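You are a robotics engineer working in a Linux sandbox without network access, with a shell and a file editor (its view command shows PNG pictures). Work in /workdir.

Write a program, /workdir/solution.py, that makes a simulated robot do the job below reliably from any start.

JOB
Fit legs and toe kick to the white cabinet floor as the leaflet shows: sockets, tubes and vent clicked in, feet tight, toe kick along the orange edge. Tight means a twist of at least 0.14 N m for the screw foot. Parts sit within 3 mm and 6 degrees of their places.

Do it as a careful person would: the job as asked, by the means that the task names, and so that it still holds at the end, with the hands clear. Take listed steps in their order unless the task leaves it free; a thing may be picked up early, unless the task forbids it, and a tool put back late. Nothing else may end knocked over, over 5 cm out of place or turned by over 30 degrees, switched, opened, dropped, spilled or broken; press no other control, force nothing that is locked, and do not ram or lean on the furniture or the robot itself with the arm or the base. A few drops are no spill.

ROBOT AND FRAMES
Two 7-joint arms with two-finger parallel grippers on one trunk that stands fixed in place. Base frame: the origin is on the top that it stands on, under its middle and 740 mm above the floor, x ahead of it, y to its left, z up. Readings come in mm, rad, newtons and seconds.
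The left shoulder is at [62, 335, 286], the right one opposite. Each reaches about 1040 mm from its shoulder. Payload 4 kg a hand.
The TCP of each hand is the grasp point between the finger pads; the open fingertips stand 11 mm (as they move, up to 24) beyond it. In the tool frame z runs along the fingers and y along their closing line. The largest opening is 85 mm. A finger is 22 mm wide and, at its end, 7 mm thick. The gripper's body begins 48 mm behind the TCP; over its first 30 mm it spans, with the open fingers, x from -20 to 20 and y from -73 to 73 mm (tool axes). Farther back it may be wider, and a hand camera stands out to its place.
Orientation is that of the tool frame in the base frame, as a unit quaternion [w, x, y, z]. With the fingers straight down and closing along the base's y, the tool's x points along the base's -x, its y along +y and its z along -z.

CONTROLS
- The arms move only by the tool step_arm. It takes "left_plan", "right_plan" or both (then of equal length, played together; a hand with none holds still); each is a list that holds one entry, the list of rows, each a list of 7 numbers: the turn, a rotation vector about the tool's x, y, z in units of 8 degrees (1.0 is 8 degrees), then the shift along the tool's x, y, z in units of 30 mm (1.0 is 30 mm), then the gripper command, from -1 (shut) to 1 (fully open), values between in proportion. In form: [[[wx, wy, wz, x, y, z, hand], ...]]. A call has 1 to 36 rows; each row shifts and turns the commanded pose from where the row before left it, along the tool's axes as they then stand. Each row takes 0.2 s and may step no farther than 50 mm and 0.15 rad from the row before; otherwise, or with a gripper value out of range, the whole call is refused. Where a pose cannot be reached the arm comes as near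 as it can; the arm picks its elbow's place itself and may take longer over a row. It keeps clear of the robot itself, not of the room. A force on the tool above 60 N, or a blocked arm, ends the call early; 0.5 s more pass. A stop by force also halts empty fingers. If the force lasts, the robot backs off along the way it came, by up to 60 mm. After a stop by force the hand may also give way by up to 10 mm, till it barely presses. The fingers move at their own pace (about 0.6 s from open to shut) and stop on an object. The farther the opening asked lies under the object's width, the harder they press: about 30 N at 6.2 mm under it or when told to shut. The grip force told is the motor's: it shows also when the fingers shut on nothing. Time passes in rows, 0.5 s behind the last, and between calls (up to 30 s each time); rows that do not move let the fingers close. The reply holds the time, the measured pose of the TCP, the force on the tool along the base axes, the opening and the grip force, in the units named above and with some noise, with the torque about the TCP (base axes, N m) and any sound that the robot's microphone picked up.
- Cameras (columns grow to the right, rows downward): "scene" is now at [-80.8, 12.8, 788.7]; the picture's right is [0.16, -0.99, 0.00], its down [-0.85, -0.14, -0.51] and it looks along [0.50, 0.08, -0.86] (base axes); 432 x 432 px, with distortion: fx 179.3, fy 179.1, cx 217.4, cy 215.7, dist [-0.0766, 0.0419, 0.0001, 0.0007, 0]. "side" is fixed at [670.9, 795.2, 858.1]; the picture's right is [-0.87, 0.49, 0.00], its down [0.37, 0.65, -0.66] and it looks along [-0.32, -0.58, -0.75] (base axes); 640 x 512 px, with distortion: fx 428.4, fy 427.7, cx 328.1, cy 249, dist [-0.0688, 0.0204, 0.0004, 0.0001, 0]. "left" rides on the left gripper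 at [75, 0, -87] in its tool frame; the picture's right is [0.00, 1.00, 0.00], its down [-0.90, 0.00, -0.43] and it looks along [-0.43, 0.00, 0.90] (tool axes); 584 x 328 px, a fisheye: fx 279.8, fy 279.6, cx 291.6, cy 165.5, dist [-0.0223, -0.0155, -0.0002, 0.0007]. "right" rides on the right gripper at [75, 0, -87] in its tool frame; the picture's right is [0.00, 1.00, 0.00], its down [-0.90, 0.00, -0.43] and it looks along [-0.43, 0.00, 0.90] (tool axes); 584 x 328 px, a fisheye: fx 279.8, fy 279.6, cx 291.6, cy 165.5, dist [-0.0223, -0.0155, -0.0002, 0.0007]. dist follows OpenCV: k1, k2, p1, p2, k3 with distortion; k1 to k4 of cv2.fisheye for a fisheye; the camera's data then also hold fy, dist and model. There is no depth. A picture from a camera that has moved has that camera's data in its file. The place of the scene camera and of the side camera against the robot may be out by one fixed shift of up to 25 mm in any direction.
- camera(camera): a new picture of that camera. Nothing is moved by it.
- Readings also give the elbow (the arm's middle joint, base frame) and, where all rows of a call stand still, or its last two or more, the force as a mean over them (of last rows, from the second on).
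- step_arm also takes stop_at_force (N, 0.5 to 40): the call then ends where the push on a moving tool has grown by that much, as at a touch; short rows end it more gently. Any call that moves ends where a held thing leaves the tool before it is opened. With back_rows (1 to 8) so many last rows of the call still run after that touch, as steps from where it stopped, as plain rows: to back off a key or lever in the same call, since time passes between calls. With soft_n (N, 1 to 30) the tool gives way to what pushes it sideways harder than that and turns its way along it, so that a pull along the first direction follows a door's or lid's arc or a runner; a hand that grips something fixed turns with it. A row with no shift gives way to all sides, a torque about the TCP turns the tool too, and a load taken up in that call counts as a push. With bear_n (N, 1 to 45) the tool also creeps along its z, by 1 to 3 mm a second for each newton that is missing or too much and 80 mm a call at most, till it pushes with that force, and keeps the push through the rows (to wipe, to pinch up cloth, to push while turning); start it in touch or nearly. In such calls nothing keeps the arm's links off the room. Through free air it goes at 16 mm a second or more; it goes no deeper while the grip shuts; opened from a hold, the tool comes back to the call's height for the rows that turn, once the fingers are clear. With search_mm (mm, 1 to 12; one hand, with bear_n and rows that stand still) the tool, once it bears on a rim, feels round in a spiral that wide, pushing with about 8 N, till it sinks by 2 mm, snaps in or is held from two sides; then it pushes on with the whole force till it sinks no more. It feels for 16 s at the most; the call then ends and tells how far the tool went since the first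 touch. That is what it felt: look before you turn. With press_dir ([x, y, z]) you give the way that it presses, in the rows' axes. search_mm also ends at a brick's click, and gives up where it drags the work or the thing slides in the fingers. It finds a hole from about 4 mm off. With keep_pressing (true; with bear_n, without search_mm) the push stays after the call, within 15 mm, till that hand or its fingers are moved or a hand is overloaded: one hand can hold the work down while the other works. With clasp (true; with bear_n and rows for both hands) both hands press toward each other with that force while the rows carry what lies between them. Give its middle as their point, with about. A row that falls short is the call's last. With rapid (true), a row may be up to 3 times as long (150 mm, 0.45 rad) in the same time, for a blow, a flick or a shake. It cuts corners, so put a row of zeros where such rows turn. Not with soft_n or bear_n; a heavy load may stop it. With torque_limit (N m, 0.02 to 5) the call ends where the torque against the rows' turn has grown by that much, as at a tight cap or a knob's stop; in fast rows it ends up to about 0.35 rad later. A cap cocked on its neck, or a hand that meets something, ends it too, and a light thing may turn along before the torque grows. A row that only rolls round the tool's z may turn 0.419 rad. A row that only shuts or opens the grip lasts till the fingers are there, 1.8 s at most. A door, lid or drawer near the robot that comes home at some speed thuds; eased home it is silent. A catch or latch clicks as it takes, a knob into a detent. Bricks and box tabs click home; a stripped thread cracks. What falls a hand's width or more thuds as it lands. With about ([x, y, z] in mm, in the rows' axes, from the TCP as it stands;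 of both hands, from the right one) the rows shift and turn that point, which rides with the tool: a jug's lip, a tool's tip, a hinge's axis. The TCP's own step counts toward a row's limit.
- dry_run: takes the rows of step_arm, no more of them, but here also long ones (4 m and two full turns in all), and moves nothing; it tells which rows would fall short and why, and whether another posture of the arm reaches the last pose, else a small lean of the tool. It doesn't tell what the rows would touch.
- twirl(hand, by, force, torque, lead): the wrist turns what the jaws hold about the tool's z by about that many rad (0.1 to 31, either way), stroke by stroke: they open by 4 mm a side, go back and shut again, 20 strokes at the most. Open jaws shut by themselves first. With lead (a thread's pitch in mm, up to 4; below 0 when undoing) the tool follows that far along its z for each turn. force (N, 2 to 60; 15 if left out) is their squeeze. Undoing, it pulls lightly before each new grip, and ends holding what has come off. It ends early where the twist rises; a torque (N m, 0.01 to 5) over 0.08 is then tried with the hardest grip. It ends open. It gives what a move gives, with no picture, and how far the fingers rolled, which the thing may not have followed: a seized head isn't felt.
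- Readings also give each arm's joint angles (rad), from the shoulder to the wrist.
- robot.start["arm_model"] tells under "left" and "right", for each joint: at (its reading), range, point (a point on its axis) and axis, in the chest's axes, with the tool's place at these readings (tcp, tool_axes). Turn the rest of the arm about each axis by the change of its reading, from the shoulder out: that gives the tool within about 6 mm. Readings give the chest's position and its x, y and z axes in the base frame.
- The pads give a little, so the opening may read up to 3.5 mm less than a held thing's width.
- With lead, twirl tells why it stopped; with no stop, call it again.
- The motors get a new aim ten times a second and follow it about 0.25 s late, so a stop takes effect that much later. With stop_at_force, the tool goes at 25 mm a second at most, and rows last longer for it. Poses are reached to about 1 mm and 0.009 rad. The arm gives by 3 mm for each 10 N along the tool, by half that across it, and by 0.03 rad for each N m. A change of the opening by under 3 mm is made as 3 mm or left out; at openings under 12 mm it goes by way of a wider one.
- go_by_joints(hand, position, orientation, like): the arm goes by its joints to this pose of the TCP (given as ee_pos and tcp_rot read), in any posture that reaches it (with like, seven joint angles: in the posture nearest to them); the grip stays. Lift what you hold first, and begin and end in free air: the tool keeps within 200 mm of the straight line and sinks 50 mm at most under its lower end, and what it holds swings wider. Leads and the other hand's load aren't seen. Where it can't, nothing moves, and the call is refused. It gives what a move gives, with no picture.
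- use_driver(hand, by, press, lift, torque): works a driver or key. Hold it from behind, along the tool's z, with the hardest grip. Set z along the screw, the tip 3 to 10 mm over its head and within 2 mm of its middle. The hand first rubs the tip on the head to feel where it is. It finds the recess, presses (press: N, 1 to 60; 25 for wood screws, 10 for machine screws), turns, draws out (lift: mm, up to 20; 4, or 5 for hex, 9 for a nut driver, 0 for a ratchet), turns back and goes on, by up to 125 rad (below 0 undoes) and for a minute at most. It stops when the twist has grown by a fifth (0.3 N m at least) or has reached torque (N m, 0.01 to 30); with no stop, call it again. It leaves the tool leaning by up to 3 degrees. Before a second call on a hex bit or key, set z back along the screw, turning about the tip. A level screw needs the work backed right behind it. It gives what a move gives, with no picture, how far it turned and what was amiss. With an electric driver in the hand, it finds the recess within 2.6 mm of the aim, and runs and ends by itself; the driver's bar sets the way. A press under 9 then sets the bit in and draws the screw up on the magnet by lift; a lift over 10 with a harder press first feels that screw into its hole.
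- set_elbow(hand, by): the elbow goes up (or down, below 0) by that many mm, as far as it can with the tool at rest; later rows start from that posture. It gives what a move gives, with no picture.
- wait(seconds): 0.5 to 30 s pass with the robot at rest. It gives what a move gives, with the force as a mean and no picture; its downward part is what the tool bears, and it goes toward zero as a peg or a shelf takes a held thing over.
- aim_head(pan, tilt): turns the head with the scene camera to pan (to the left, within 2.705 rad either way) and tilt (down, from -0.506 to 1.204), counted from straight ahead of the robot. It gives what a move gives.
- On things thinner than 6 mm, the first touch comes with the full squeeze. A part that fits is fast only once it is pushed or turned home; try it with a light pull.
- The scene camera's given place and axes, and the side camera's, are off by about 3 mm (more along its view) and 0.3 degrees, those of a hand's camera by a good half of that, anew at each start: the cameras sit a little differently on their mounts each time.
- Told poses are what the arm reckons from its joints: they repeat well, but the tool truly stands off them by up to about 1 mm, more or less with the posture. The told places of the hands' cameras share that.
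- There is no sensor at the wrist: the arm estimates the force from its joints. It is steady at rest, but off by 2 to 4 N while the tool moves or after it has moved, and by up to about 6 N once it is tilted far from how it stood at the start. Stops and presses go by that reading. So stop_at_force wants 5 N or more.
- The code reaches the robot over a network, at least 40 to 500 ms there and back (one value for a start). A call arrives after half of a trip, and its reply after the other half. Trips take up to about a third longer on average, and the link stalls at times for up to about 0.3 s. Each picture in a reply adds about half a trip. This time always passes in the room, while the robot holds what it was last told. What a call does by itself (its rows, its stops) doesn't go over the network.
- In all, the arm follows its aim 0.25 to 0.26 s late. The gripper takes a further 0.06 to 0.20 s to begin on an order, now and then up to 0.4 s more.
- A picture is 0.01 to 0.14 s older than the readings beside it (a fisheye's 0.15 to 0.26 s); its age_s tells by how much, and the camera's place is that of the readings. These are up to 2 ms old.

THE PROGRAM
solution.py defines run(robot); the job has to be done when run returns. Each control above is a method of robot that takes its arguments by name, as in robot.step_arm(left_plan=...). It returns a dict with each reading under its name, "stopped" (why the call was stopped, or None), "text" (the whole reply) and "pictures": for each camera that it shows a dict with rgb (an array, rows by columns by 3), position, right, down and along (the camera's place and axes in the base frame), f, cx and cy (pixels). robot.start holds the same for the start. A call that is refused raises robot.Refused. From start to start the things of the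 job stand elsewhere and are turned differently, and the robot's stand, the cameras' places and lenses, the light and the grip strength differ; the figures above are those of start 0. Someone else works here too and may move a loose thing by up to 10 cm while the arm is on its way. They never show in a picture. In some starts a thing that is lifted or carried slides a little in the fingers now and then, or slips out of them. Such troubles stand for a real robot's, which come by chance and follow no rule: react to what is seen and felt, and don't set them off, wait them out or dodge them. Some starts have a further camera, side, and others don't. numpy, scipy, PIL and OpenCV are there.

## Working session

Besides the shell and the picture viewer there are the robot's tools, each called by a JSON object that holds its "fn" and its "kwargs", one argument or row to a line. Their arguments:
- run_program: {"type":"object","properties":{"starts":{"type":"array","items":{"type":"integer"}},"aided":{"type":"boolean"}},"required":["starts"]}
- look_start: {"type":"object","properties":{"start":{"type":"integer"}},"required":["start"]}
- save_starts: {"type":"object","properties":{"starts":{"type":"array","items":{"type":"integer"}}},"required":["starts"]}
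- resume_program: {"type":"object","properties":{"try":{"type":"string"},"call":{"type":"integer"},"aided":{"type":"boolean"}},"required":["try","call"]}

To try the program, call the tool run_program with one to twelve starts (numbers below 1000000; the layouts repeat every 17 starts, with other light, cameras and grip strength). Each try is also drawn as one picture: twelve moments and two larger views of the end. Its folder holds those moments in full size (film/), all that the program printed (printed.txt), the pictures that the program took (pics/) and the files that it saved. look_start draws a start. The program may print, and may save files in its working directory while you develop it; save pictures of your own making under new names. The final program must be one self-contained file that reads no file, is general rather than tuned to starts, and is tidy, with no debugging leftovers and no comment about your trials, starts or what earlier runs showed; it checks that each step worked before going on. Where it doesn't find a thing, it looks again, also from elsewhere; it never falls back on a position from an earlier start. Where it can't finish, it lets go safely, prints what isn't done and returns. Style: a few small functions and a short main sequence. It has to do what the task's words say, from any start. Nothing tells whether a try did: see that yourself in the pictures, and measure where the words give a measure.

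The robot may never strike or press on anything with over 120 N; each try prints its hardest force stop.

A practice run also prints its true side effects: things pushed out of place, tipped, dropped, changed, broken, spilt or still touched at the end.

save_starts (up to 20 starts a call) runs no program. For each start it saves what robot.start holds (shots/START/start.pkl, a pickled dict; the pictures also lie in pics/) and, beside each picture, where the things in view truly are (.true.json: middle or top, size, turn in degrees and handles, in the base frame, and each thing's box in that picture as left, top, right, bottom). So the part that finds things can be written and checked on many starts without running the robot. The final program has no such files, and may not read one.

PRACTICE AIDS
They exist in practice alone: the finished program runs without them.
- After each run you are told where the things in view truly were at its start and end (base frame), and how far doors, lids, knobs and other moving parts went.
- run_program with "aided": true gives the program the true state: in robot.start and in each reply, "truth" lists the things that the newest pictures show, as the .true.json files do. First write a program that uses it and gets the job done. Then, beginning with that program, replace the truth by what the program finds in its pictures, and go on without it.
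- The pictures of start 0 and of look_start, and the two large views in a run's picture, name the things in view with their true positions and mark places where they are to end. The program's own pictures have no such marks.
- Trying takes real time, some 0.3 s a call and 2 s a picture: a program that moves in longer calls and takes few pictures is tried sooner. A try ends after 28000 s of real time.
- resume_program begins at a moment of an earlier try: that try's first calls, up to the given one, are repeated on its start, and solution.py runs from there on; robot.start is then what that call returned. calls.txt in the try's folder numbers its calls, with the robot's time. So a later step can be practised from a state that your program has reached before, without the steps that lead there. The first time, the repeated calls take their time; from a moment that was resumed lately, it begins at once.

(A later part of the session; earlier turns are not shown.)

```bash
cd /workdir; cat src/g_place.py
```

```text
# ---------------------------------------------------------------- the workplace

CAMERA = frame(75, 0, -87, pitch=-25.4)     # about where a hand's camera sits in the tool frame; it looks along z
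TABLE = (-100, -790), (760, 790)            # the corners of the stretch in which parts may lie
COUNTS = {BOARD: 1, SOCKET: 4, CLIP: 2, TUBE: 4, FOOT: 4, VENT: 1}
SURVEY = {"left": [(570, 170), (330, 170), (90, 170), (90, 510), (330, 510), (570, 510)],
          "right": [(90, -510), (330, -510), (570, -510), (570, -170), (330, -170), (90, -170)]}


class Workplace:
    """What is known of the table, and the moves that keep clear of all that is on it."""

    def __init__(self, controls):
        self.robot = Robot(controls)
        self.corrections = {hand: np.eye(4) for hand in HANDS}
        self.panel = None
        self.loose = []
        self.doubted = []       # parts that were not there at a closer look, or could not be grasped
        self.fitted = []        # (kind, pose in the cabinet floor's frame)
        self.surveys = 0
        cells = Relief.cells()
        self.fixed = np.where((abs(cells[..., 1]) < 30) & (cells[..., 0] < 22), 900, 0).astype(np.float32)
        for arm in self.robot.arms.values():
            self.fixed[norm(cells - arm.points[0, :2], axis=-1) < 49] = arm.shoulder[2] + 55
        self.fixed = Relief(self.fixed, [Thing(Kind("mast", MAST[:2], []), np.eye(4))]).heights
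        self.clutter = np.full(Relief.SHAPE, 110, np.float32)      # heights to reckon with until the table is seen
        self.leaflet = np.where(cells[..., 0] > 470, 295, 0).astype(np.float32)
        self.barred = self.leaflet      # above zero where no part can lie
        self.parks = {hand: arm.reach(frame(*arm.shoulder[:2] * [3, 1.8], 340, pitch=180)[None])[0][0]
                      for hand, arm in self.robot.arms.items()}
        self.waypoints = {hand: self.robot.angles(hand) for hand in HANDS}      # the last that each arm has reached

    def fitted_things(self):
        return [Thing(kind, self.panel @ pose) for kind, pose in self.fitted]

    def relief(self, without=None, floor=0):
        things = [] if self.panel is None else [Thing(PANEL, self.panel), *self.fitted_things(), *self.loose]
        heights = np.max([self.fixed, self.clutter, self.leaflet], axis=0).clip(floor)
        return Relief(heights, [thing for thing in things if thing is not without])

    def arms(self, hands=HANDS):
        """Each arm, with the skeleton of the other one when that is parked."""
        arms = self.robot.arms
        return {hand: (arms[hand], arms[other(hand)].skeleton(self.parks[other(hand)])) for hand in hands}

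    def cloud(self, hand):
        """Points round the gripper, in the tool frame."""
        return gripper_points(round(self.robot.width(hand)), 6.0)

    def travel(self, hand, posture):
        """Take the hand to the posture along a free path; if it is hemmed in, by way of the last waypoint."""
        robot, last = self.robot, self.waypoints[hand]
        room = self.relief(floor=45), self.cloud(hand), robot.skeleton(other(hand))
        path = Paths(robot.arms[hand], robot.angles(hand), posture, *room).shortest()
        if not path and norm(robot.arms[hand].forward(last)[0][:3, 3] - robot.pose(hand)[:3, 3]) < 100:
            onward = Paths(robot.arms[hand], last, posture, *room).shortest()
            path = onward and [last, *onward]
        if not path:
            raise Trouble("no free way for the arm")
        for waypoint in path:
            stopped = robot.swing(hand, waypoint)
            if stopped:
                raise Trouble(f"the arm stopped on its way: {stopped}")
            self.waypoints[hand] = waypoint

    def raise_hands(self):
        for hand in HANDS:
            self.robot.nudge(hand, z=max(0, 350 - self.robot.pose(hand)[2, 3]), stride=40)

    def park(self, hand):
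        posture = np.r_[self.parks[hand][:6], np.clip(self.robot.angles(hand)[6], -2.8, 2.8)]
        arm = self.robot.arms[hand]
        if norm(arm.spine(posture) - arm.spine(self.robot.angles(hand)), axis=1).max() > 60:
            self.travel(hand, posture)

    def look(self, hand):
        robot = self.robot
        robot.call("wait", seconds=0.5)
        robot.call("camera", camera=hand)
        view = View(robot.reading["pictures"][hand], hand, robot_clouds(robot), self.panel)
        view.pose = view.pose @ self.corrections[hand]
        return view

    def look_from(self, hand, tools, penalties=0.0):
        """A view from the nearest of these tool poses that the hand can take, or None."""
        robot, relief = self.robot, self.relief()
        arm = robot.arms[hand]
        postures, good = arm.reach(tools)
        good &= link_room(arm, postures, relief, robot.skeleton(other(hand))) > 0
        good &= relief.clearance(tools, self.cloud(hand)) > 15
        if not good.any():
            return None
        self.travel(hand, postures[np.where(good, abs(postures - robot.angles(hand)).max(1) + penalties, np.inf).argmin()])
        return self.look(hand)

    def look_down(self, hand, x, y, height):
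        """A view of the table from straight above, with the picture's long side across it if possible."""
        yaws, tilts, rises = lattice(np.arange(0, 360, 20), (8, -8), (0, 35, 70)).reshape(-1, 3).T
        tools = np.array([frame(x, y, height + rise, yaw, 180 + tilt) @ inv(CAMERA)
                          for yaw, tilt, rise in zip(yaws, tilts, rises)])
        return self.look_from(hand, tools, 2 * abs(np.sin(np.radians(yaws))) + (tilts < 0) + rises / 30)

    def survey(self):
        """Look over the whole table and take stock of the cabinet floor, the loose parts and all else."""
        views, (ahead, aside) = [], ((0, 0), (-40, 60), (30, -60))[self.surveys % 3]
        self.surveys += 1
        for hand in HANDS:
            self.park(other(hand))
            views += filter(None, [self.look_down(hand, x + ahead, y + aside, 470) for x, y in SURVEY[hand]])
        if self.panel is None:
            found = Search(views, None, *TABLE).find(PANEL, 3)
            if not found or found[0][0] < 0.9:
                raise Trouble("the cabinet floor was not found")
            self.panel = orange_side_first(views, found[0][1].pose)
            self.take_stock(views)
            self.calibrate_cameras(views)
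        else:
            self.take_stock(views)
        return views

    def take_stock(self, views):
        for view in views:
            view.lay_panel(self.panel)
        bare, cells = bare_cells(views, self.panel), Relief.cells()
        table, leaflet = table_and_leaflet(bare | footprint(Thing(PANEL, self.panel), cells, 12))
        search = Search(views, self.panel, *TABLE)
        self.barred = (leaflet | ~table).astype(np.float32)
        barred = Relief(self.barred, []).height(search.cells) > 0
        wanted = {kind: count - [k for k, _ in self.fitted].count(kind) for kind, count in COUNTS.items()}
        found = [entry for kind, count in wanted.items() if count
                 for entry in search.find(kind, count + 3, barred, 0.25 if self.loose else None)]
        self.loose = []
        for merit, thing in self.ranked(found):
            if merit > 0.7 and wanted[thing.kind] and self.has_room(thing):
                wanted[thing.kind] -= 1
                self.loose.append(thing)
        for thing in [Thing(PANEL, self.panel), *self.loose]:
            bare |= footprint(thing, cells, 10) & (thing.kind is not BOARD)     # the toe kick's stand stays
        height = 95 if wanted[BOARD] else 29     # a toe kick that was not found may be among the rest
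        self.clutter = height * cv2.morphologyEx((~bare).astype(np.float32), cv2.MORPH_OPEN, disc(3))
        slope = np.minimum(10 + 1.85 * Relief.CELL * np.cumsum(leaflet, axis=0), 300) * leaflet
        self.leaflet = slope.astype(np.float32)

    def ranked(self, found, loss=0.15):
        """The finds as (merit, thing), best first, with a loss of merit for each time that the like was doubted."""
        found = [(merit - loss * sum(alike(thing, doubted) for doubted in self.doubted), thing) for merit, thing in found]
        return sorted(found, key=lambda entry: -entry[0])

    def has_room(self, thing):
        return not any(overlap(thing, known) for known in self.known())

    def calibrate_cameras(self, far_views):
        """Correct the told poses of both cameras by close views of the cabinet floor from opposite sides."""
        views = []
        for hand in reversed(HANDS):
            self.park(other(hand))
            for heading in (0, 180):
                turns, rises = lattice((0, -20, 20), (0, 40, 80)).reshape(-1, 2).T
                tools = np.array([self.panel @ frame(0, 0, 130 + rise, heading + turn, 180)
                                  for turn, rise in zip(turns, rises)])
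                views += filter(None, [self.look_from(hand, tools, abs(turns) / 20 + rises / 20)])
        views += best_views(far_views, Thing(PANEL, self.panel), 4)
        self.panel, self.corrections = calibrate(views, self.panel)

    def assembly(self):
        """The cabinet floor with what is fitted to it, as one thing."""
        solids = PANEL.solids + [solid.moved(pose) for kind, pose in self.fitted for solid in kind.solids]
        return Thing(Kind("cabinet floor", solids, []), self.panel)

    def follow_panel(self, view):
        """Correct the cabinet floor's pose by this view; returns how far it has moved."""
        before = self.panel
        fits = [fit_resting([view], self.assembly(), spread) for spread in ((1.5, 1.5, 0.5), (8, 8, 3))]
        pose, share = fits[fits[1][1] > fits[0][1] + 0.08]
        self.panel = pose if share > 0.28 else self.seek_panel(view.hand)
        return norm(apply(self.panel, PANEL_FACE) - apply(before, PANEL_FACE), axis=1).max()

    def seek_panel(self, hand):
        """Look for the cabinet floor from high above, after it has been moved."""
        view = self.look_down(hand, *self.panel[:2, 3], 470)
        if view is None:
            raise Trouble("the cabinet floor is not where it was")
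        assembly, shifts = self.assembly().kind, lattice(*2 * [np.arange(-100, 101, 25)], [0]).reshape(-1, 3)
        fits = [fit_resting([view], Thing(assembly, shifted(self.panel, *shift)), (10, 10, 6)) for shift in shifts]
        return max(fits, key=lambda entry: entry[1])[0]

    def known(self, without=None):
        return [thing for thing in self.loose + self.fitted_things() if thing is not without]

    def look_round(self, thing):
        """Close views of the thing from up to three sides, by the nearer hand."""
        hand = min(HANDS, key=lambda hand: norm(self.robot.arms[hand].shoulder - thing.middle))
        self.park(other(hand))
        self.robot.grip(hand, 85)
        turns, leans, rises = lattice((0, -25, 25, -50, 50), (-10, 10, -30), (0, 40, 80)).reshape(-1, 3).T
        top, views = frame(*thing.middle[:2], thing.points[:, 2].max()), []
        self.loose.append(thing)
        for side in (0, 120, 240):
            tools = np.array([top @ frame(yaw=side + turn, pitch=180 + lean) @ frame(z=-85 - rise)
                              for turn, lean, rise in zip(turns, leans, rises)])
            with suppress(Trouble):
                views += filter(None, [self.look_from(hand, tools, abs(turns) / 25 + abs(leans + 10) / 20 + rises / 20)])
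        self.loose.remove(thing)
        return views

    def find_near(self, views, kind, place, reach, count):
        """Likely places of a part that is not known yet within reach of the place, as (merit, thing), best first."""
        corners = place[:2] + (reach + kind.radius + 15) * np.array([[-1], [1]])
        search = Search(views, self.panel, *np.clip(corners, *TABLE))
        barred = (Relief(self.barred, []).height(search.cells) > 0) | (norm(search.cells - place[:2], axis=-1) > reach)
        for thing in self.known() if reach > 100 else ():
            barred |= footprint(thing, search.cells, 6)
        return self.ranked(search.find(kind, count, barred, 0.1))

    def inspect(self, guesses):
        """Look closely at the place of the first guess and note the part that lies there; returns whether one does."""
        views, first = self.look_round(guesses[0]), guesses[0]
        if views:
            for view in views:
                view.scene = self.known()
            guesses = guesses + [thing for _, thing in self.find_near(views, first.kind, first.middle, 35, 1)]
            for merit, thing in self.ranked(likely_poses(views, guesses), 0.04):
                if merit > 0.3 and not any(alike(thing, known) for known in self.known()):
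                    self.loose.append(thing)
                    return True
        self.doubted.append(first)
        return False

    def pick_out(self, views, kind, place, reach):
        """Inspect the likeliest places for a part that the views show; returns whether one is found."""
        guesses = [thing for merit, thing in self.find_near(views, kind, place, reach, 4) if merit > 0.3]
        for _ in range(3):
            near = [guess for guess in guesses if norm(guess.middle - guesses[0].middle) < 40]
            guesses = [guess for guess in guesses if guess not in near]
            if near and self.inspect(near[:2]):
                return True
        return False

    def seek(self, hand, kind, place):
        """Look for a part that has gone from the place: first round about it, then everywhere."""
        views = list(filter(None, [self.look_down(hand, *place[:2] + (0, side), 340) for side in (-60, 60)]))
        if not (views and self.pick_out(views, kind, place, 200)):
            self.seek_everywhere(kind)

    def seek_everywhere(self, kind):
        views = self.survey()
        if sum(thing.kind is kind for thing in self.known()) < COUNTS[kind]:
            self.pick_out(views, kind, np.mean(TABLE, axis=0), 900)

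    def missing(self, view):
        """The loose parts near the camera in whose place the view shows bare ground."""
        def gone(thing):
            classes = sample(view.classes, view.project(thing.points)[None])[0].mean(0)
            return norm(thing.middle - view.eye) < 330 and classes[3] > 0.6 and classes[0] > 0.7 * classes[3]
        return list(filter(gone, self.loose))
```

```bash
cd /workdir; sed -n 1,235p src/h_job.py
```

```text
# ---------------------------------------------------------------- the job

Grasp = namedtuple("Grasp", "cost thing hand hold width posture may_fit turn_seen drag", defaults=[False, False, None])
SEATS = {SOCKET: 7.0, CLIP: 18.0, TUBE: 24.5, FOOT: 71.3, BOARD: 21.7, VENT: 71.7}     # the height of each when fitted
DEPTHS = {SOCKET: 11.0, CLIP: 8.5, TUBE: 19.5, FOOT: 28.2, BOARD: 24.3, VENT: 38.0}    # and that of its seat's rim above it
PLAY = {BOARD: (1, 1.5, 0.5), VENT: (2, 0.5, 0.5)}     # how far these may sit off their holds: along, deep and turned
PITCH, THREAD, TIGHT = 3.0, 18.5, 0.22      # a foot's lead in mm, its turn to the stop in rad, and the twist in N m


class Fitter(Workplace):
    """Carries the parts to their places, setting them down in between where one grasp will not do."""

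    def __init__(self, controls):
        super().__init__(controls)
        self.grasp = None       # by which a part is held
        self.hand = HANDS[0]    # the one at work
        self.aim = np.eye(4)    # the tool pose last gone for
        self.handle = None      # how the part fitted last was held, and the arm's posture over it
        self.shunned = []       # tool poses that have brought trouble

    def cloud(self, hand):
        """Points round the gripper and on what it holds, in the tool frame."""
        if self.grasp is None or hand != self.hand:
            return super().cloud(hand)
        return np.vstack([super().cloud(hand), apply(inv(self.grasp.hold), self.grasp.thing.kind.points[::3])])

    def free_places(self, kind):
        if kind is CLIP:
            places = [frame(x, y, SEATS[kind], 180) for x, y in LEGS if x < 0]
        elif kind is BOARD:
            places = [frame(-98, 0, SEATS[kind])]
        elif kind is VENT:
            places = [frame(*dict(self.fitted).get(BOARD, np.eye(4))[:2, 3], SEATS[kind])]
        else:
            places = [frame(x, y, SEATS[kind]) for x, y in LEGS]
        return [place for place in places
                if not any(k is kind and norm((pose - place)[:2, 3]) < 10 for k, pose in self.fitted)]

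    def stopovers(self, kind, relief):
        """Resting poses on free ground within reach of both arms, and what speaks against each."""
        cells = Relief.cells()
        reach = np.array([norm(cells - arm.shoulder[:2], axis=-1) for arm in self.robot.arms.values()])
        ground = (relief.heights == support_under(self.panel, cells)) & (relief.heights == 0)
        room = Relief.CELL * cv2.distanceTransform(ground.astype(np.uint8), cv2.DIST_L2, 5)
        room[(reach.min(0) < 260) | (reach.max(0) > 680)] = 0
        size, spots = kind.radius, []
        if relief.height(level_points(self.panel[:2, 3] + (size + 10) * np.array(SIGNS + [(0, 0)]), 0)).max() <= PANEL_TOP:
            spots.append((*self.panel[:2, 3], PANEL_TOP))
        while len(spots) < 2 and room.max() > size + 25:
            spot = cells[np.unravel_index(room.argmax(), room.shape)]
            spots.append((*spot, 0))
            room[norm(cells - spot, axis=-1) < 150] = 0
        ways = [(frame(*spot, yaw) @ rest, 0.8 * rarity) for spot in spots
                for rest, (_, _, rarity) in zip(kind.rests, kind.leans) if rarity != SHAKY for yaw in kind.yaws(rest, 45)]
        return [pose for pose, _ in ways], np.array([cost for _, cost in ways])

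    def outlook(self, kind, relief, with_stopovers):
        """Poses to take the part to, the cost that is left from each, and that left from each grasp of each hand."""
        places = [self.panel @ place for place in self.free_places(kind)]
        stops, drawbacks = self.stopovers(kind, relief) if with_stopovers else ([], np.zeros(0))
        holds, widths, grasp_costs = kind.grasps
        costs = {hand: found.costs.min(2) for hand, found in options(kind, places + stops, relief, self.arms()).items()}
        for table in costs.values():
            table[:len(places), ~may_fit_with(kind, holds, widths)] = np.inf
        left = np.r_[np.zeros(len(places)), np.full(len(stops), np.inf)]
        for _ in range(4):
            onward = {hand: grasp_costs + (table + left[:, None]).min(0) for hand, table in costs.items()}
            again = np.min([(costs[hand] + onward[hand]).min(1) for hand in HANDS], axis=0)
            left[len(places):] = 1.8 + drawbacks + again[len(places):]
        return places + stops, left, onward

    def efforts(self, found, hand):
        """The costs of these options, with the way to them and the trouble that they have brought."""
        costs = found.costs + 0.08 * abs(found.postures - self.robot.angles(hand)).max(-1) + 0.4 * (hand != self.hand)
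        for tool in self.shunned:
            costs += 1.5 * (abs((found.tools - tool)[..., :3, :] / [0.3, 0.3, 0.3, 10]).max((-1, -2)) < 1)
        return costs

    def go_over(self, tool, posture):
        self.aim = tool
        self.travel(self.hand, posture)
        return self.look(self.hand)

    def best_grasp(self, thing, with_stopovers):
        relief, kind = self.relief(thing), thing.kind
        onward, grasps = self.outlook(kind, relief, with_stopovers)[2], []
        holds, widths, _ = kind.grasps
        for hand, found in options(kind, [thing.pose], relief, self.arms()).items():
            costs = self.efforts(found, hand)[0] + onward[hand][:, None]
            i, spin = np.unravel_index(costs.argmin(), costs.shape)
            grasps.append(Grasp(costs[i, spin], thing, hand, inv(thing.pose) @ found.tools[0, i, spin], widths[i],
                                found.postures[0, i, spin], may_fit_with(kind, holds, widths)[i]))
        return min(grasps, key=lambda grasp: grasp.cost)

    def shifts_to_grasp(self, thing, relief):
        """Free ways along the ground to where the part can be grasped, best first, each with the cost that is left."""
        kind, shifts = thing.kind, lattice(*2 * [np.arange(-150.0, 151, 10)]).reshape(-1, 2)
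        core = kind.middle + (kind.points[::5] - kind.middle) * (1 - 6 / np.ptp(kind.points, axis=0))
        for share in np.linspace(0.1, 1, 10):
            shifts = shifts[relief.clearance(np.array([shifted(thing.pose, *share * way) for way in shifts]), core) > 0]
        shifts = np.vstack([(0, 0), shifts[::len(shifts) // 80 + 1]])
        onward, poses = self.outlook(kind, relief, True)[2], [shifted(thing.pose, *way) for way in shifts]
        costs = norm(shifts, axis=1) / 100 + np.min([(found.costs.min(2) + onward[hand]).min(1) for hand, found
                                                     in options(kind, poses, relief, self.arms()).items()], axis=0)
        return [(shifts[i], costs[i]) for i in np.argsort(costs) if costs[i] < np.inf]

    def drags(self, thing):
        """Ways to slide a part that cannot be grasped where it lies, with the fingertips on its top."""
        relief, top = self.relief(thing), thing.points[:, 2].max()
        tools = np.array([frame(*thing.middle[:2], top, yaw, 180 + lean) @ frame(z=-tip_reach(0))
                          for yaw, lean in product(range(0, 360, 15), (0, -20, 20))])
        for (shift, left), (hand, (arm, neighbour)) in product(self.shifts_to_grasp(thing, relief)[:6], self.arms().items()):
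            costs = left
            for share in np.linspace(1, 0, 6):
                postures, strain = postures_for(arm, shifted(tools, *share * shift), relief, neighbour)
                costs = costs + (strain + tool_costs(shifted(tools, *share * shift), np.zeros(len(tools)), relief)) / 6
            i = costs.argmin()
            if costs[i] < np.inf:
                yield Grasp(costs[i], thing, hand, inv(thing.pose) @ tools[i], 0, postures[i], drag=shift)

    def choose(self, kind):
        """The best grasp on any loose part of this kind."""
        things = [thing for thing in self.loose if thing.kind is kind]
        if not things:
            raise Defeat(f"no {kind.name} is to be found")
        for with_stopovers in (False, True):
            best = min((self.best_grasp(thing, with_stopovers) for thing in things), key=lambda grasp: grasp.cost)
            if best.cost < (np.inf if with_stopovers else 3.0):
                return best
        drags = [drag for thing in things if kind is not BOARD and thing.drags < 3 for drag in self.drags(thing)]
        if drags:
            return min(drags, key=lambda drag: drag.cost)
        self.doubted += things
        self.loose = [thing for thing in self.loose if thing not in things]
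        raise Trouble(f"no way to grasp a {kind.name}")

    def approach(self, kind):
        """Go over a loose part and look again. Returns the grasp, or None if the look calls for another plan."""
        for _ in range(3):
            if not any(thing.kind is kind for thing in self.loose):
                self.seek_everywhere(kind)
        grasp = self.choose(kind)
        thing, self.hand = grasp.thing, grasp.hand
        self.park(other(self.hand))
        self.robot.grip(self.hand, opening_for(grasp.width))
        planned = thing.pose
        if not self.confirm(self.go_over(planned @ grasp.hold, grasp.posture), thing):
            return None
        change = inv(planned) @ thing.pose
        cost = tool_costs((thing.pose @ grasp.hold)[None], np.array([grasp.width]), self.relief(thing), -1)[0]
        return grasp if norm(change[:3, 3]) < 10 and norm(turn_of(change)) < 0.2 and cost < np.inf else None

    def confirm(self, view, thing):
        """Correct the thing's pose by this close view. If it or a part near it has gone, seek that and return False."""
        self.clutter[bare_cells([view], self.panel)] = 0
        view.scene = self.known(thing)
        pose, share = fit_resting([view], thing, (1.5, 1.5, 3) if thing.sure else (3, 3, 5))
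        lost = self.missing(view)
        if share > (0.25 if thing.sure or thing.kind is BOARD else 0.5):
            thing.pose, lost = pose, [part for part in lost if part is not thing or share < 0.5]
        elif thing.sure < 2:
            lost.insert(0, thing)
        for part in lost[:1]:
            self.loose.remove(part)
            self.doubted.append(part)
            self.seek(view.hand, part.kind, part.middle)
        return not lost

    def drag(self, grasp):
        thing = grasp.thing
        thing.sure, thing.drags = 0, thing.drags + 1
        if self.robot.reach(self.hand, shifted(thing.pose @ grasp.hold, z=-8), 3, 6):
            self.robot.press(self.hand, 7, grasp.drag)
            thing.pose = shifted(thing.pose, *grasp.drag)
        self.let_go(grasp.width)

    def pick(self, kind):
        """Take a loose part and lift it."""
        grasp = self.approach(kind)
        if grasp is None or grasp.drag is not None:
            return grasp and self.drag(grasp)
        robot, hand, tool = self.robot, self.hand, grasp.thing.pose @ grasp.hold
        robot.reach(hand, tool, 5, 12)
        miss = inv(tool) @ robot.pose(hand)
        if norm(miss[:3, 3]) < 3:
            robot.grip(hand, 0)
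        if abs(robot.width(hand) - grasp.width) > 4:
            grasp.thing.sure = 0
            self.let_go(grasp.width)
            raise Trouble(f"the fingers did not get hold of the {kind.name}")
        self.loose.remove(grasp.thing)
        miss = inv(tool) @ robot.pose(hand)     # the pads centre and square the part along their closing line
        self.grasp = grasp._replace(hold=grasp.hold @ frame(miss[0, 3], 0, miss[2, 3], pitch=np.degrees(turn_of(miss)[1])))
        robot.move(hand, hover_over(robot.pose(hand)), 6)
        self.check_held()
        self.check_hold(self.look(hand), lifted=True)

    def check_held(self):
        if self.robot.width(self.hand) < self.grasp.width - 6:
            raise Trouble(f"the {self.grasp.thing.kind.name} has slipped out")

    def check_hold(self, view, lifted=False):
        """Correct the hold by this view of the part. Returns False if it is not the hold that was reckoned with."""
        grasp, kind, view = self.grasp, self.grasp.thing.kind, view.close_up()
        if lifted or kind in (FOOT, BOARD):     # of the others, the parts behind them blur the outline
            (snug, share), (slid, slid_share) = (
                fit_held(view, kind, self.robot.pose(self.hand), grasp.hold, (0.5, *play, 2 if kind is CLIP else 0.01))
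                for play in (PLAY.get(kind, (0.2, 0.2, 0.2)), (3, 5, 6)))
            if slid_share > share + 0.32:
                self.grasp = grasp._replace(hold=slid, may_fit=kind is BOARD)
                return False
            if lifted:
                self.grasp = grasp._replace(hold=snug)
        if kind in (SOCKET, TUBE) and grasp.may_fit and unseen(view, Thing(kind, self.held_pose()))[0] > 0.13:
            self.grasp = self.grasp._replace(may_fit=False)
            return False
        if kind is VENT:
            return self.weigh_vent(chamfer_evidence(view, self.held_pose()))
        return kind is not SOCKET or not grasp.may_fit or self.follow_pegs(view)

    def weigh_vent(self, evidence):
        """Add to what speaks for the held vent being the way up that its hold has it; returns whether it still is."""
        grasp, belief = self.grasp, min(self.grasp.thing.belief + evidence, 3)
        grasp.thing.belief = abs(belief)
        if belief < 0:
            hold = frame(z=38, roll=180) @ grasp.hold
            self.grasp = grasp._replace(hold=hold, may_fit=may_fit_with(VENT, hold[None], np.array([grasp.width]))[0])
        return belief >= 0

    def follow_pegs(self, view):
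        """Correct the held socket's turn by the view, going halfway if it is near to the known one; returns that."""
        turn = peg_turn(view, self.robot.pose(self.hand), self.grasp.hold)
        near = abs(turn) < 6 and self.grasp.turn_seen
```

```bash
cd /workdir; sed -n 236,460p src/h_job.py
```

```text
        self.grasp = self.grasp._replace(hold=frame(yaw=-turn / (1 + near)) @ self.grasp.hold, turn_seen=True)
        return near

    def destination(self):
        """Where to take the held part: its pose there, the arm's posture over it, and whether that is its place."""
        grasp, relief = self.grasp, self.relief()
        kind, count = grasp.thing.kind, len(self.free_places(grasp.thing.kind))
        for with_stopovers in (False, True)[not grasp.may_fit:]:
            poses, left, _ = self.outlook(kind, relief, with_stopovers)
            found = options(kind, poses, relief, self.arms([self.hand]), grasp)[self.hand]
            costs = self.efforts(found, self.hand)[:, 0] + left[:, None]
            costs[:count] += 0 if grasp.may_fit else np.inf
            if kind is SOCKET:
                costs[:count, np.arange(24) % 6 > 0] = np.inf
            i, spin = np.unravel_index(costs.argmin(), costs.shape)
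            if np.isfinite(costs[i, spin]):
                return found.tools[i, 0, spin] @ inv(grasp.hold), found.postures[i, 0, spin], i < count
        raise Trouble(f"no place to take the {kind.name} to")

    def put(self):
        """Take the held part to its place and fit it, or set it down for a better grasp."""
        robot, hand, kind = self.robot, self.hand, self.grasp.thing.kind
        pose, posture, final = self.destination()
        view = self.go_over(pose @ self.grasp.hold, posture)
        self.check_held()
        if not self.check_hold(view):
            return
        if not final:
            if not robot.reach(hand, shifted(pose @ self.grasp.hold, z=15), 5, 8):
                robot.reach(hand, shifted(pose @ self.grasp.hold, z=-1), 2, 6)
            self.check_held()
            self.grasp.thing.pose, self.grasp.thing.sure = pose, 1
            self.loose.append(self.grasp.thing)
            return self.let_go(self.grasp.width)
        place = inv(self.panel) @ pose
        view.hide(apply(self.held_pose(), kind.points))
        if self.follow_panel(view) > 10:
            return
        self.grasp = self.grasp._replace(may_fit=kind is BOARD)     # after a failure a small part is taken anew
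        seat = {CLIP: self.slip_on, FOOT: self.screw_in, BOARD: self.slip_on, VENT: self.thread_in}.get(kind, self.snap_in)
        seat(self.panel @ place, DEPTHS[kind])
        self.fitted.append((kind, min(self.free_places(kind), key=lambda free: norm((free - place)[:2, 3]))))
        self.handle = inv(self.fitted[-1][1]) @ place @ self.grasp.hold, posture
        self.let_go(self.grasp.width)
        if kind is CLIP:
            self.check_clip()

    def check_clip(self):
        """Look at the clip fitted last; if it is askew, it counts as a loose part again."""
        view, place = self.look(self.hand), self.fitted_things()[-1].pose
        fits = [fit_resting([view], Thing(CLIP, place @ frame(yaw=yaw)), (1.5, 1.5, 4)) for yaw in (0, -7, 7, -14, 14)]
        pose, share = max(fits, key=lambda entry: entry[1])
        if share > 0.33 and norm(turn_of(inv(place) @ pose)) > np.radians(3.5):
            self.fitted.pop()
            self.loose.append(Thing(CLIP, pose, sure=1))

    def held_pose(self):
        return self.robot.pose(self.hand) @ inv(self.grasp.hold)

    def gap(self, pose):
        """How far the held part is above this pose."""
        return self.held_pose()[2, 3] - pose[2, 3]

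    def lower_into(self, pose, depth):
        """Lower the held part into its seat, feeling round about if it lands on the rim."""
        robot, hand = self.robot, self.hand
        goal = pose @ self.grasp.hold
        if self.gap(pose) < depth or not robot.reach(hand, shifted(goal, z=depth + 3), 5, 9):
            robot.reach(hand, shifted(goal, z=-2), 2, 9)
        for least, options in ((3, {}), (0.7 * depth, {"search_mm": 3})):
            self.check_held()
            if self.gap(pose) > least:
                robot.press(hand, 12, **options)

    def snap_in(self, pose, depth):
        """Push the held part home till it clicks; between two attempts it may settle in the opened fingers."""
        robot, hand, clicks = self.robot, self.hand, self.robot.clicks
        self.lower_into(pose, depth)
        for force in (22, 32, 0, 22, 36):
            if robot.clicks > clicks:
                return
            if force:
                robot.press(hand, force)
            elif self.gap(pose) < 0.65 * depth:
                robot.grip(hand, self.grasp.width + 6)
                robot.grip(hand, 0)
                self.check_held()
            else:
                break
        if robot.clicks == clicks:
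            if self.grasp.thing.kind is VENT and self.gap(pose) < 3:
                self.weigh_vent(-6)
            raise Trouble(f"the {self.grasp.thing.kind.name} did not click")

    def thread_in(self, pose, depth):
        """Dip one corner of the held vent into the notch and slide it to the notch's side, then level it and push it home."""
        def tipped(y, z, roll):
            return pose @ frame(0, y - 54.5, depth + z, roll=roll) @ frame(y=54.5) @ self.grasp.hold

        if self.robot.reach(self.hand, tipped(3.5, 4, 5), 5, 9) or self.robot.reach(self.hand, tipped(3.5, -6, 5), 2, 9):
            raise Trouble("the vent does not find its notch")
        self.robot.move(self.hand, tipped(-2, -6, 5), 2)
        self.robot.move(self.hand, tipped(-1, -6, 0), 2)
        self.snap_in(pose @ frame(y=-1), depth)

    def slip_on(self, pose, depth):
        """Lower the held part to the bottom of a seat that it only rests in."""
        self.lower_into(pose, depth)
        if self.gap(pose) > 0.6 * depth:
            raise Trouble(f"the {self.grasp.thing.kind.name} does not go all the way down")

    def screw_in(self, pose, depth):
        """Put the held foot into its tube and turn it till it is tight."""
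        self.lower_into(pose, depth)
        if self.gap(pose) > 0.7 * depth:
            raise Trouble("the foot does not go into its tube")
        rolled = 0
        for _ in range(4):
            stopped = self.robot.call("twirl", hand=self.hand, by=24, force=20, torque=TIGHT, lead=PITCH)
            rolled += self.robot.reading["fingers rolled"]
            if stopped and "rose" in stopped and rolled > 0.75 * THREAD:
                return
        self.let_go(self.grasp.width)
        raise Defeat("a foot does not get tight")

    def measure_board(self):
        """Look at the fitted toe kick from above and note where it is; returns how far it is off the middle."""
        view = self.look_down(self.hand, *apply(self.panel, np.array([[-75.0, 0, 0]]))[0, :2], 340)
        if view is None:
            raise Trouble("the toe kick cannot be looked at")
        self.follow_panel(view)
        board = dict(self.fitted)[BOARD]
        (x, y), _, _ = fit([view], BOARD, lambda _, values: self.panel @ shifted(board, *values), (0.5, 3))
        self.shift_board(x, y)
        return board[1, 3] + y

    def shift_board(self, x, y):
        self.fitted = [(kind, shifted(pose, x, y) if kind in (BOARD, VENT) else pose) for kind, pose in self.fitted]

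    def centre_board(self):
        """Slide the toe kick along its clips till it is in the middle, holding it as it or the vent was last held."""
        robot, hand, (hold, posture) = self.robot, self.hand, self.handle
        for limit in (1.5, 1.8, 2.0, 2.2, 2.5):
            offset = self.measure_board()
            if abs(offset) < limit:
                return
            self.travel(hand, posture)
            if not robot.reach(hand, self.panel @ self.fitted[-1][1] @ hold, 5, 10):
                robot.grip(hand, 0)
                robot.nudge(hand, *-offset * self.panel[:2, 1], stride=1, stop_at_force=12)
                self.shift_board(0, -offset)
            self.let_go(12)
        raise Trouble("the toe kick does not stay in the middle")

    def let_go(self, width):
        robot, hand = self.robot, self.hand
        robot.grip(hand, opening_for(width))
        self.grasp = None
        robot.move(hand, hover_over(robot.pose(hand)), 10)

    def recover(self):
        """After a trouble: get the hand into free air, and look for the part if it has been dropped."""
        robot, hand = self.robot, self.hand
        room = self.relief().clearance(robot.pose(hand)[None], self.cloud(hand))[0]
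        if room < 30:
            robot.nudge(hand, z=min(40 - room, 90), stride=5)
        if self.grasp and robot.width(hand) < self.grasp.width - 6:
            thing, place, self.grasp = self.grasp.thing, self.held_pose()[:3, 3], None
            seats = [self.panel @ seat for seat in self.free_places(thing.kind)]
            seated = [Thing(thing.kind, shifted(seat, z=share * DEPTHS[thing.kind]), belief=thing.belief)
                      for seat in seats if norm(seat[:2, 3] - place[:2]) < 25 for share in (1, 0.6, 0.2)]
            if not (seated and self.inspect(seated)):
                self.seek(hand, thing.kind, place)
        if not self.free_places(BOARD):
            self.measure_board()

    def fit_all(self, kind):
        for _ in range(24 + 6 * COUNTS[kind]):
            if not self.free_places(kind):
                return
            try:
                self.put() if self.grasp else self.pick(kind)
            except Trouble as trouble:
                print(f"Trying again: {trouble}.")
                self.shunned.append(self.aim)
                with suppress(Trouble):
                    self.recover()
        raise Defeat(f"a {kind.name} could not be fitted")

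    def withdraw(self):
        """Set down what is still held, and take both hands away."""
        if self.grasp:
            self.grasp = self.grasp._replace(may_fit=False)
            with suppress(Trouble):
                self.put()
        if self.grasp:
            self.robot.nudge(self.hand, z=-self.robot.pose(self.hand)[2, 3], stride=5, stop_at_force=6)
            self.let_go(self.grasp.width)
        for hand in HANDS:
            with suppress(Trouble):
                self.park(hand)


def run(robot):
    fitter = Fitter(robot)
    try:
        fitter.raise_hands()
        fitter.survey()
        for kind in (SOCKET, CLIP, TUBE, FOOT, BOARD, VENT):
            fitter.fit_all(kind)
            if kind in (BOARD, VENT):
                fitter.centre_board()
        print("All parts are fitted.")
    except (Trouble, Defeat) as trouble:
        left = [f"{kind.name} x{len(fitter.free_places(kind))}" for kind in COUNTS if fitter.free_places(kind)]
        print(f"Not finished: {trouble}. Not fitted: {', '.join(left) or 'nothing'}.")
    fitter.withdraw()
```

```bash
cd /workdir; cat src/x_log.py src/x_plain.py src/x_drop.py; cat t_see.py t_ins.py; ls runs/025_start74 | head -30
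```

```text
# ---- DEV LOGGING
import pickle,time,sys,zlib,base64,traceback
_F=open('log.txt','w'); _N=[0]; _J=[None]; _TR={}
def L(*a): _F.write(" ".join(map(str,a))+"\n"); _F.flush()
def V(a,n=1): return '('+','.join('%.*f'%(n,x) for x in a)+')'
def PD(T): return V(T[:3,3])+V(np.degrees(turn_of(T)))
_KN={'cabinet floor':PANEL,'leg socket':SOCKET,'toe kick clip':CLIP,'leg tube':TUBE,'screw foot':FOOT,'toe kick board':BOARD,'air vent':VENT}
_call=Robot.call
def _c(s,control,**a):
    _N[0]+=1; t=time.time()
    try: r=getattr(s.controls,control)(**a)
    except s.controls.Refused as e: L(_N[0],control,'REFUSED',e,V(a.get('like',[]),2)); raise Refusal(str(e))
    s.reading={**s.reading,**r}; s.clicks+=any(w in str(r.get('heard')) for w in('snap','click'))
    h=a.get('hand') or a.get('camera') or ('left' if 'left_plan' in a else 'right' if 'right_plan' in a else _J[0].hand); R=s.reading
    ex={k:v for k,v in r.items() if not k.startswith(('left_','right_','chest','head','stopped_','stopped ')) and k not in('text','pictures','time_s','truth') and v is not None and 'joints allow' not in k}
    for k in [k for k in ex if k.startswith('stopp') and k!='stopped']: ex.pop(k)
    if 'stopped' in ex: ex['stopped']=ex['stopped'].replace('the force on the tool changed by as much as was asked','F').split('; the commanded')[0].replace('stopped in ','').replace(' hand)',')')
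    o={k:v for k,v in a.items() if k not in('left_plan','right_plan','hand','camera','position','orientation','like','seconds','press_dir')}
    if control=='camera':
        _TR['t']=r.get('truth') or []; _TR['n']=_N[0]; L(_N[0],'cam',h)
        _TR.setdefault('cams',{})[_N[0]]={k:v for k,v in R.items() if k not in('pictures','text','arm_model')}
    elif control!='wait' or set(ex)-{'stops'}: L(_N[0],'%.0f'%R['time_s'],control[:4],h[0],V(R[h+'_ee_pos']),'F'+V(R[h+'_ft_force'],0),'w%.1f'%R[h+'_width']+(' dq'+V(R[h+'_joint angles']-np.array(a['like']),1) if 'like' in a and abs(R[h+'_joint angles']-np.array(a['like'])).max()>0.15 else ''),' '.join('%s=%s'%(k[:4],v) for k,v in o.items()),' '.join('%s:%s'%(k[:5],v) for k,v in ex.items())[:330])
    return r['stopped']
Robot.call=_c
def truth_near(kind,p):
    c=[(norm(np.array(t['centre'])-p),t) for t in _TR.get('t',[]) if _KN.get(t['name']) is kind]
    if not c: return ''
    d,t=min(c,key=lambda x:x[0]); return ' T%s y%s t%s'%(V(p-t['centre']),t['yaw'],t['tilt']) if d<40 else ''
def desc(t): return '%s%s yaw%.1f up%.2f'%(t.kind.name,V(t.middle),np.degrees(np.arctan2(t.pose[1,0],t.pose[0,0])),t.pose[2,2])+truth_near(t.kind,t.middle)
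def wrap(o,n,f):
    g=getattr(o,n) if not isinstance(o,dict) else o[n]
    def w(*a,**k):
        t=time.time(); r=g(*a,**k); m=f(r,*a,**k)
        if m: L('  .',n,m,'[%.0fs]'%(time.time()-t) if time.time()-t>3 else '')
        return r
    setattr(o,n,w) if not isinstance(o,dict) else o.__setitem__(n,w)
G=globals()
wrap(G,'fit_held',lambda r,v,k,tool,hold,sp:'%.2f d%s %s'%(r[1],PD(inv(r[0])@hold),desc(Thing(k,tool@inv(r[0])))))
wrap(G,'chamfer_evidence',lambda r,*a:'%.1f'%r)
wrap(G,'peg_turn',lambda r,*a:'%.1f'%r)
wrap(G,'fit_resting',lambda r,vs,t,*a:sys._getframe(2).f_code.co_name not in('find','seek_panel','likely_poses') and '%.2f d%s %s'%(r[1],V((r[0]-t.pose)[:3,3]),desc(Thing(PANEL if t.kind.name==PANEL.name else t.kind,r[0]))))
wrap(G,'calibrate',lambda r,vs,p:'%d %s L%s R%s'%(len(vs),PD(r[0]),PD(r[1]['left']),PD(r[1]['right'])))
wrap(Search,'find',lambda r,s,k,*a:k.name+' '+' '.join('%.2f(%d,%d,%d)'%(m,*t.middle[:2],round(10*t.pose[2,2])) for m,t in r[:7]))
wrap(Workplace,'ranked',lambda r,s,f,loss=None:loss and 'gap INSPECT '+' '.join('%.2f(%d,%d,%d,u%.2f)'%(m,*t.middle,t.pose[2,2]) for m,t in r[:1]+[e for e in r if not alike(e[1],r[0][1])][:1])+' '+desc(r[0][1]))
wrap(G,'unseen',lambda r,*a:sys._getframe(2).f_code.co_name=='check_hold' and r[0]>0.1 and 'gap BARE %.2f'%r[0])
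wrap(Workplace,'take_stock',lambda r,s,v:'; '.join('%s%s'%(t.kind.name[:4],V(t.middle,0)) for t in s.loose))
wrap(Fitter,'choose',lambda r,s,k:'%.1f %s %s fit=%s w%.0f toolz%s hold%s'%(r.cost,r.hand,desc(r.thing),r.may_fit if r.drag is None else 'DRAG%s'%r.drag,r.width,V((r.thing.pose@r.hold)[:3,2],2),V(r.hold[:3,3],0)))
wrap(Fitter,'destination',lambda r,s:'%s final=%s q%s'%(desc(Thing(s.grasp.thing.kind,r[0])),r[2],V(r[1])))
_ti=Trouble.__init__
def _t(s,*a): _ti(s,*a); L('  !! TROUBLE',*a)
Trouble.__init__=_t
_KS=[PANEL,SOCKET,CLIP,TUBE,FOOT,BOARD,VENT]
def snapshot(j):
    th=lambda t:(_KS.index(t.kind),t.pose,t.sure,t.belief,t.drags)
    S={k:v for k,v in vars(j).items() if k not in('robot','loose','fitted','grasp','fixed','doubted','examined')}
    S.update(loose=[th(t) for t in j.loose],fitted=[(_KS.index(k),p) for k,p in j.fitted],grasp=j.grasp and tuple(j.grasp._replace(thing=th(j.grasp.thing))),opening=dict(j.robot.opening),start={k:v for k,v in _TR['start'].items() if k!='pictures'},n=_N[0])
    open('state_%d.pk'%_N[0],'wb').write(zlib.compress(pickle.dumps(S))); L('  . state',_N[0])
def restore(robot,blob):
    S=pickle.loads(zlib.decompress(base64.b64decode(blob))); now=robot.start
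    class C:
        start=S.pop('start')
    j=Fitter(C); j.robot.controls=robot; j.robot.reading={**C.start,**now}; j.robot.opening=S.pop('opening'); _N[0]=S.pop('n'); _TR['start']=C.start
    th=lambda t:Thing(_KS[t[0]],*t[1:])
    vars(j).update(S); j.loose=[th(t) for t in j.loose]; j.fitted=[(_KS[k],p) for k,p in j.fitted]
    if j.grasp: j.grasp=Grasp(*j.grasp); j.grasp=j.grasp._replace(thing=th(j.grasp.thing))
    _J[0]=j; return j
_fi=Fitter.__init__
def _f(s,c): _fi(s,c); _J[0]=s; _TR['start']=c.start
Fitter.__init__=_f
for _n in ('pick','put'):
    def _mk(g):
        def w(s,*a,**k): snapshot(s); return g(s,*a,**k)
        return w
    setattr(Fitter,_n,_mk(getattr(Fitter,_n)))
def finish(): pickle.dump(_TR.get('cams'),open('cams.pk','wb'))

def _after(name):
    g=getattr(Fitter,name)
    def w(s,pose,depth):
        c=s.robot.clicks; L('  . hover',desc(Thing(s.grasp.thing.kind,s.held_pose())))
        try: return g(s,pose,depth)
        finally:
            if s.grasp: L('  . gap',name,V(s.held_pose()[:3,3]-pose[:3,3]),'clicks',s.robot.clicks-c)
    setattr(Fitter,name,w)
for _n in ('snap_in','slip_on','screw_in'): _after(_n)
def rel():
    T=_TR.get('t',[]); P=[t for t in T if t['name']=='cabinet floor']
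    if not P: return ''
    P=P[0]; F=frame(*P['centre'][:2],0,P['yaw']+90); out=[]
    if F[:3,0]@_J[0].panel[:3,0]<0: F=F@frame(yaw=180)
    for t in T:
        if _KN.get(t['name'],VENT if 'vent' in t['name'] else None) in (CLIP,BOARD,VENT):
            out.append('%s%s y%.0f t%s'%(t['name'][-5:],V(apply(inv(F),np.array([t['centre']]))[0]),(t['yaw']-P['yaw']+90)%180-90,t['tilt']))
    return ' '.join(out)
_lg=Fitter.let_go
def _lg2(s,w):
    _lg(s,w); s.look(s.hand)
    if s.fitted: t=s.fitted_things()[-1]; L('  . gap after',desc(t))
Fitter.let_go=_lg2
wrap(Fitter,'measure_board',lambda r,s:'gap measured %s %s'%(V(dict(s.fitted)[BOARD][:3,3]),rel()))
def print(*a): L('  . gap PRINT',*a)
_run=run
def run(robot):
    if BLOB:
        j=restore(robot,BLOB); j.raise_hands=lambda:0; sv=j.survey
        def once(): j.survey=sv
        j.survey=once; G['Fitter']=lambda r:j
    try: _run(robot); snapshot(_J[0])
    except Exception: L('Error',traceback.format_exc()[-600:])
    finish()

_R=np.random.default_rng(int(time.time())); _D={'n':0}
def _drop(s,what,tilt=0):
    r,h=s.robot,s.hand; _D['n']+=1; L('  . gap INJECT',what,s.grasp.thing.kind.name)
    if tilt: r.move(h,shifted(r.pose(h),z=25)@frame(yaw=_R.uniform(-20,20),pitch=_R.uniform(-tilt,tilt),roll=_R.uniform(-tilt,tilt)*.6))
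    r.grip(h,s.grasp.width+14)
    if what=='seat': r.nudge(h,z=70)
    r.grip(h,0); s.check_held()
_ch=Fitter.check_hold
def _ch2(s,view,lifted=False):
    if s.grasp.thing.kind is not BOARD and _D['n']<5 and _R.uniform()<(0.06 if lifted else 0.02)*(3 if s.grasp.thing.kind is VENT else 1): _drop(s,'lift' if lifted else 'hover',20 if lifted else 0)
    return _ch(s,view,lifted)
Fitter.check_hold=_ch2
_li=Fitter.lower_into
def _li2(s,pose,depth):
    if _D['n']<6 and _R.uniform()<(0.04 if COUNTS[s.grasp.thing.kind]>1 else 0.3):
        if s.gap(pose)>depth: s.robot.reach(s.hand,shifted(pose@s.grasp.hold,z=depth+_R.uniform(3,22)),5,9)
        _drop(s,'seat')
    return _li(s,pose,depth)
Fitter.lower_into=_li2
_th=Fitter.thread_in
def _th2(s,pose,depth):
    e=_R.uniform(-2,2); L('  . gap INJECT y error %.1f'%e); return _th(s,pose@frame(y=e),depth)
Fitter.thread_in=_th2
from dev import *
import zlib
def state(run,n):
    S=pickle.loads(zlib.decompress(open(glob.glob(f'runs/{run}*/state_{n}.pk')[0],'rb').read())); return S
def view(run,n,S=None,width=85):
    f=[f for f in glob.glob(f'runs/{run}*/pics/{n:03d}_*.png') if 'left' in f or 'right' in f][0]
    v=loadview(f,width)
    if S: v.pose=v.pose@S['corrections'][v.hand]; v.lay_panel(S['panel'])
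    return v
KS=[PANEL,SOCKET,CLIP,TUBE,FOOT,BOARD,VENT]
def job(run,n):
    S=state(run,n)
    class C: start=S.pop('start')
    j=Fitter(C); j.robot.opening=S.pop('opening'); S.pop('n'); th=lambda t:Thing(KS[t[0]],*t[1:])
    vars(j).update(S); j.loose=[th(t) for t in j.loose]; j.fitted=[(KS[k],p) for k,p in j.fitted]
    if j.grasp: j.grasp=Grasp(*j.grasp); j.grasp=j.grasp._replace(thing=th(j.grasp.thing))
    return j
def relief_img(j,x0,x1,y0,y1,s=3):
    H=j.relief().heights; a=((np.array([[x0,y0],[x1,y1]])-Relief.CORNER)/2).astype(int)
    h=H[a[0,0]:a[1,0],a[0,1]:a[1,1]][::-1,::-1]
    return cv2.resize(cv2.applyColorMap(np.clip(h*3,0,255).astype(np.uint8),cv2.COLORMAP_TURBO),None,fx=s,fy=s,interpolation=0)
def ortho(views,x0,x1,y0,y1,z,s=1.5):
    c=level_points(lattice(np.arange(x1,x0,-1/s),np.arange(y1,y0,-1/s)),z); out=0; W=1e-9
    for v in views:
        d=norm(v.eye-c,axis=-1); px=v.project(c); w=((v.eye[2]-z)/d)**24*(400/d)**2*sample(v.free,px)
        out=out+w[...,None]*sample(v.picture['rgb'],px); W=W+w[...,None]
    return (255*(out/W/255)**0.7).astype(np.uint8)[...,::-1].copy()
def held_view(run,n):
    """view for log call n, with the robot's readings, and the job state before it"""
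    cams=pickle.load(open(glob.glob(f'runs/{run}*/cams.pk')[0],'rb')); R=cams[n]
    ns=sorted(int(f.split('_')[-1][:-3]) for f in glob.glob(f'runs/{run}*/state_*.pk'))
    j=job(run,max(k for k in ns if k<n)); j.robot.reading={**j.robot.reading,**R}
    fs=sorted(glob.glob(f'runs/{run}*/pics/*_left.json')+glob.glob(f'runs/{run}*/pics/*_right.json'))
    fs=[f for f in fs if '/000_' not in f and 'true' not in f]
    f=sorted(fs,key=lambda f:int(f.split('/')[-1].split('_')[0]))[sorted(cams).index(n)-len(cams)]
    c=json.load(open(f)); c['rgb']=cv2.imread(f[:-4]+'png')[...,::-1].copy(); h='left' if 'left' in f else 'right'
    v=View(c,h,robot_clouds(j.robot),j.panel); v.pose=v.pose@j.corrections[h]; v.tool=j.robot.pose(h)
    later=[k for k in ns if k>=n]; v.after=job(run,later[0]) if later else None
    return v,j
from t_sv import *
import time
KK={k.name:k for k in KS}
def ins(run,ns,kind,place,guesses=()):
    vs=[]
    for n in ns: v,j=held_view(run,n); vs.append(v)
    j.barred=j.leaflet
    j.loose=[t for t in j.loose if norm(t.middle[:2]-place[:2])>40]
    for v in vs: v.scene=j.known()
    t=time.time(); G=list(guesses)+[t for _,t in j.find_near(vs,kind,np.array(place,float),35,1)]
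    R=j.ranked(likely_poses(vs,G),0.04)
    print(run,kind.name,len(G),' '.join('%.2f(%d,%d,%d,u%.2f)'%(m,*t.middle,t.pose[2,2]) for m,t in R[:3]),'| other',' '.join(['%.2f(u%.2f)'%(m,t.pose[2,2]) for m,t in R if not alike(t,R[0][1])][:2]),'%.0fs'%(time.time()-t))
    return [overlay(v,[(kind,R[0][1].pose)]) for v in vs]
if __name__=='__main__':
    ims=[]
    for run,last,kind,pl in (('024_start18',328,SOCKET,[271,92,40]),('024_start18',242,SOCKET,[354,510,20]),('024_start19',79,SOCKET,[229,295,20]),('024_start19',392,CLIP,[434,280,20]),('024_start26',513,FOOT,[408,-334,20]),('024_start19',682,FOOT,[273,110,90]),('024_start19',682,TUBE,[273,110,20]),('024_start19',682,SOCKET,[273,110,20])):
        cams=sorted(pickle.load(open(f'runs/{run}/cams.pk','rb')))
        ims.append(np.hstack([cv2.resize(x,(200,200)) for x in ins(run,[c for c in cams if c<=last][-3:],kind,pl)]))
    cv2.imwrite('v/a.png',np.hstack([np.vstack(ims[:4]),np.vstack(ims[4:])]))
calls.txt
cams.pk
film
film.png
log.txt
pics
printed.txt
solution.py
state_100.pk
state_1030.pk
state_1075.pk
state_109.pk
state_1120.pk
state_1180.pk
state_1184.pk
state_121.pk
state_1249.pk
state_1253.pk
state_1314.pk
state_134.pk
state_1368.pk
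state_1424.pk
state_145.pk
state_1495.pk
state_1549.pk
state_1618.pk
state_1680.pk
state_1745.pk
state_177.pk
state_1810.pk
```

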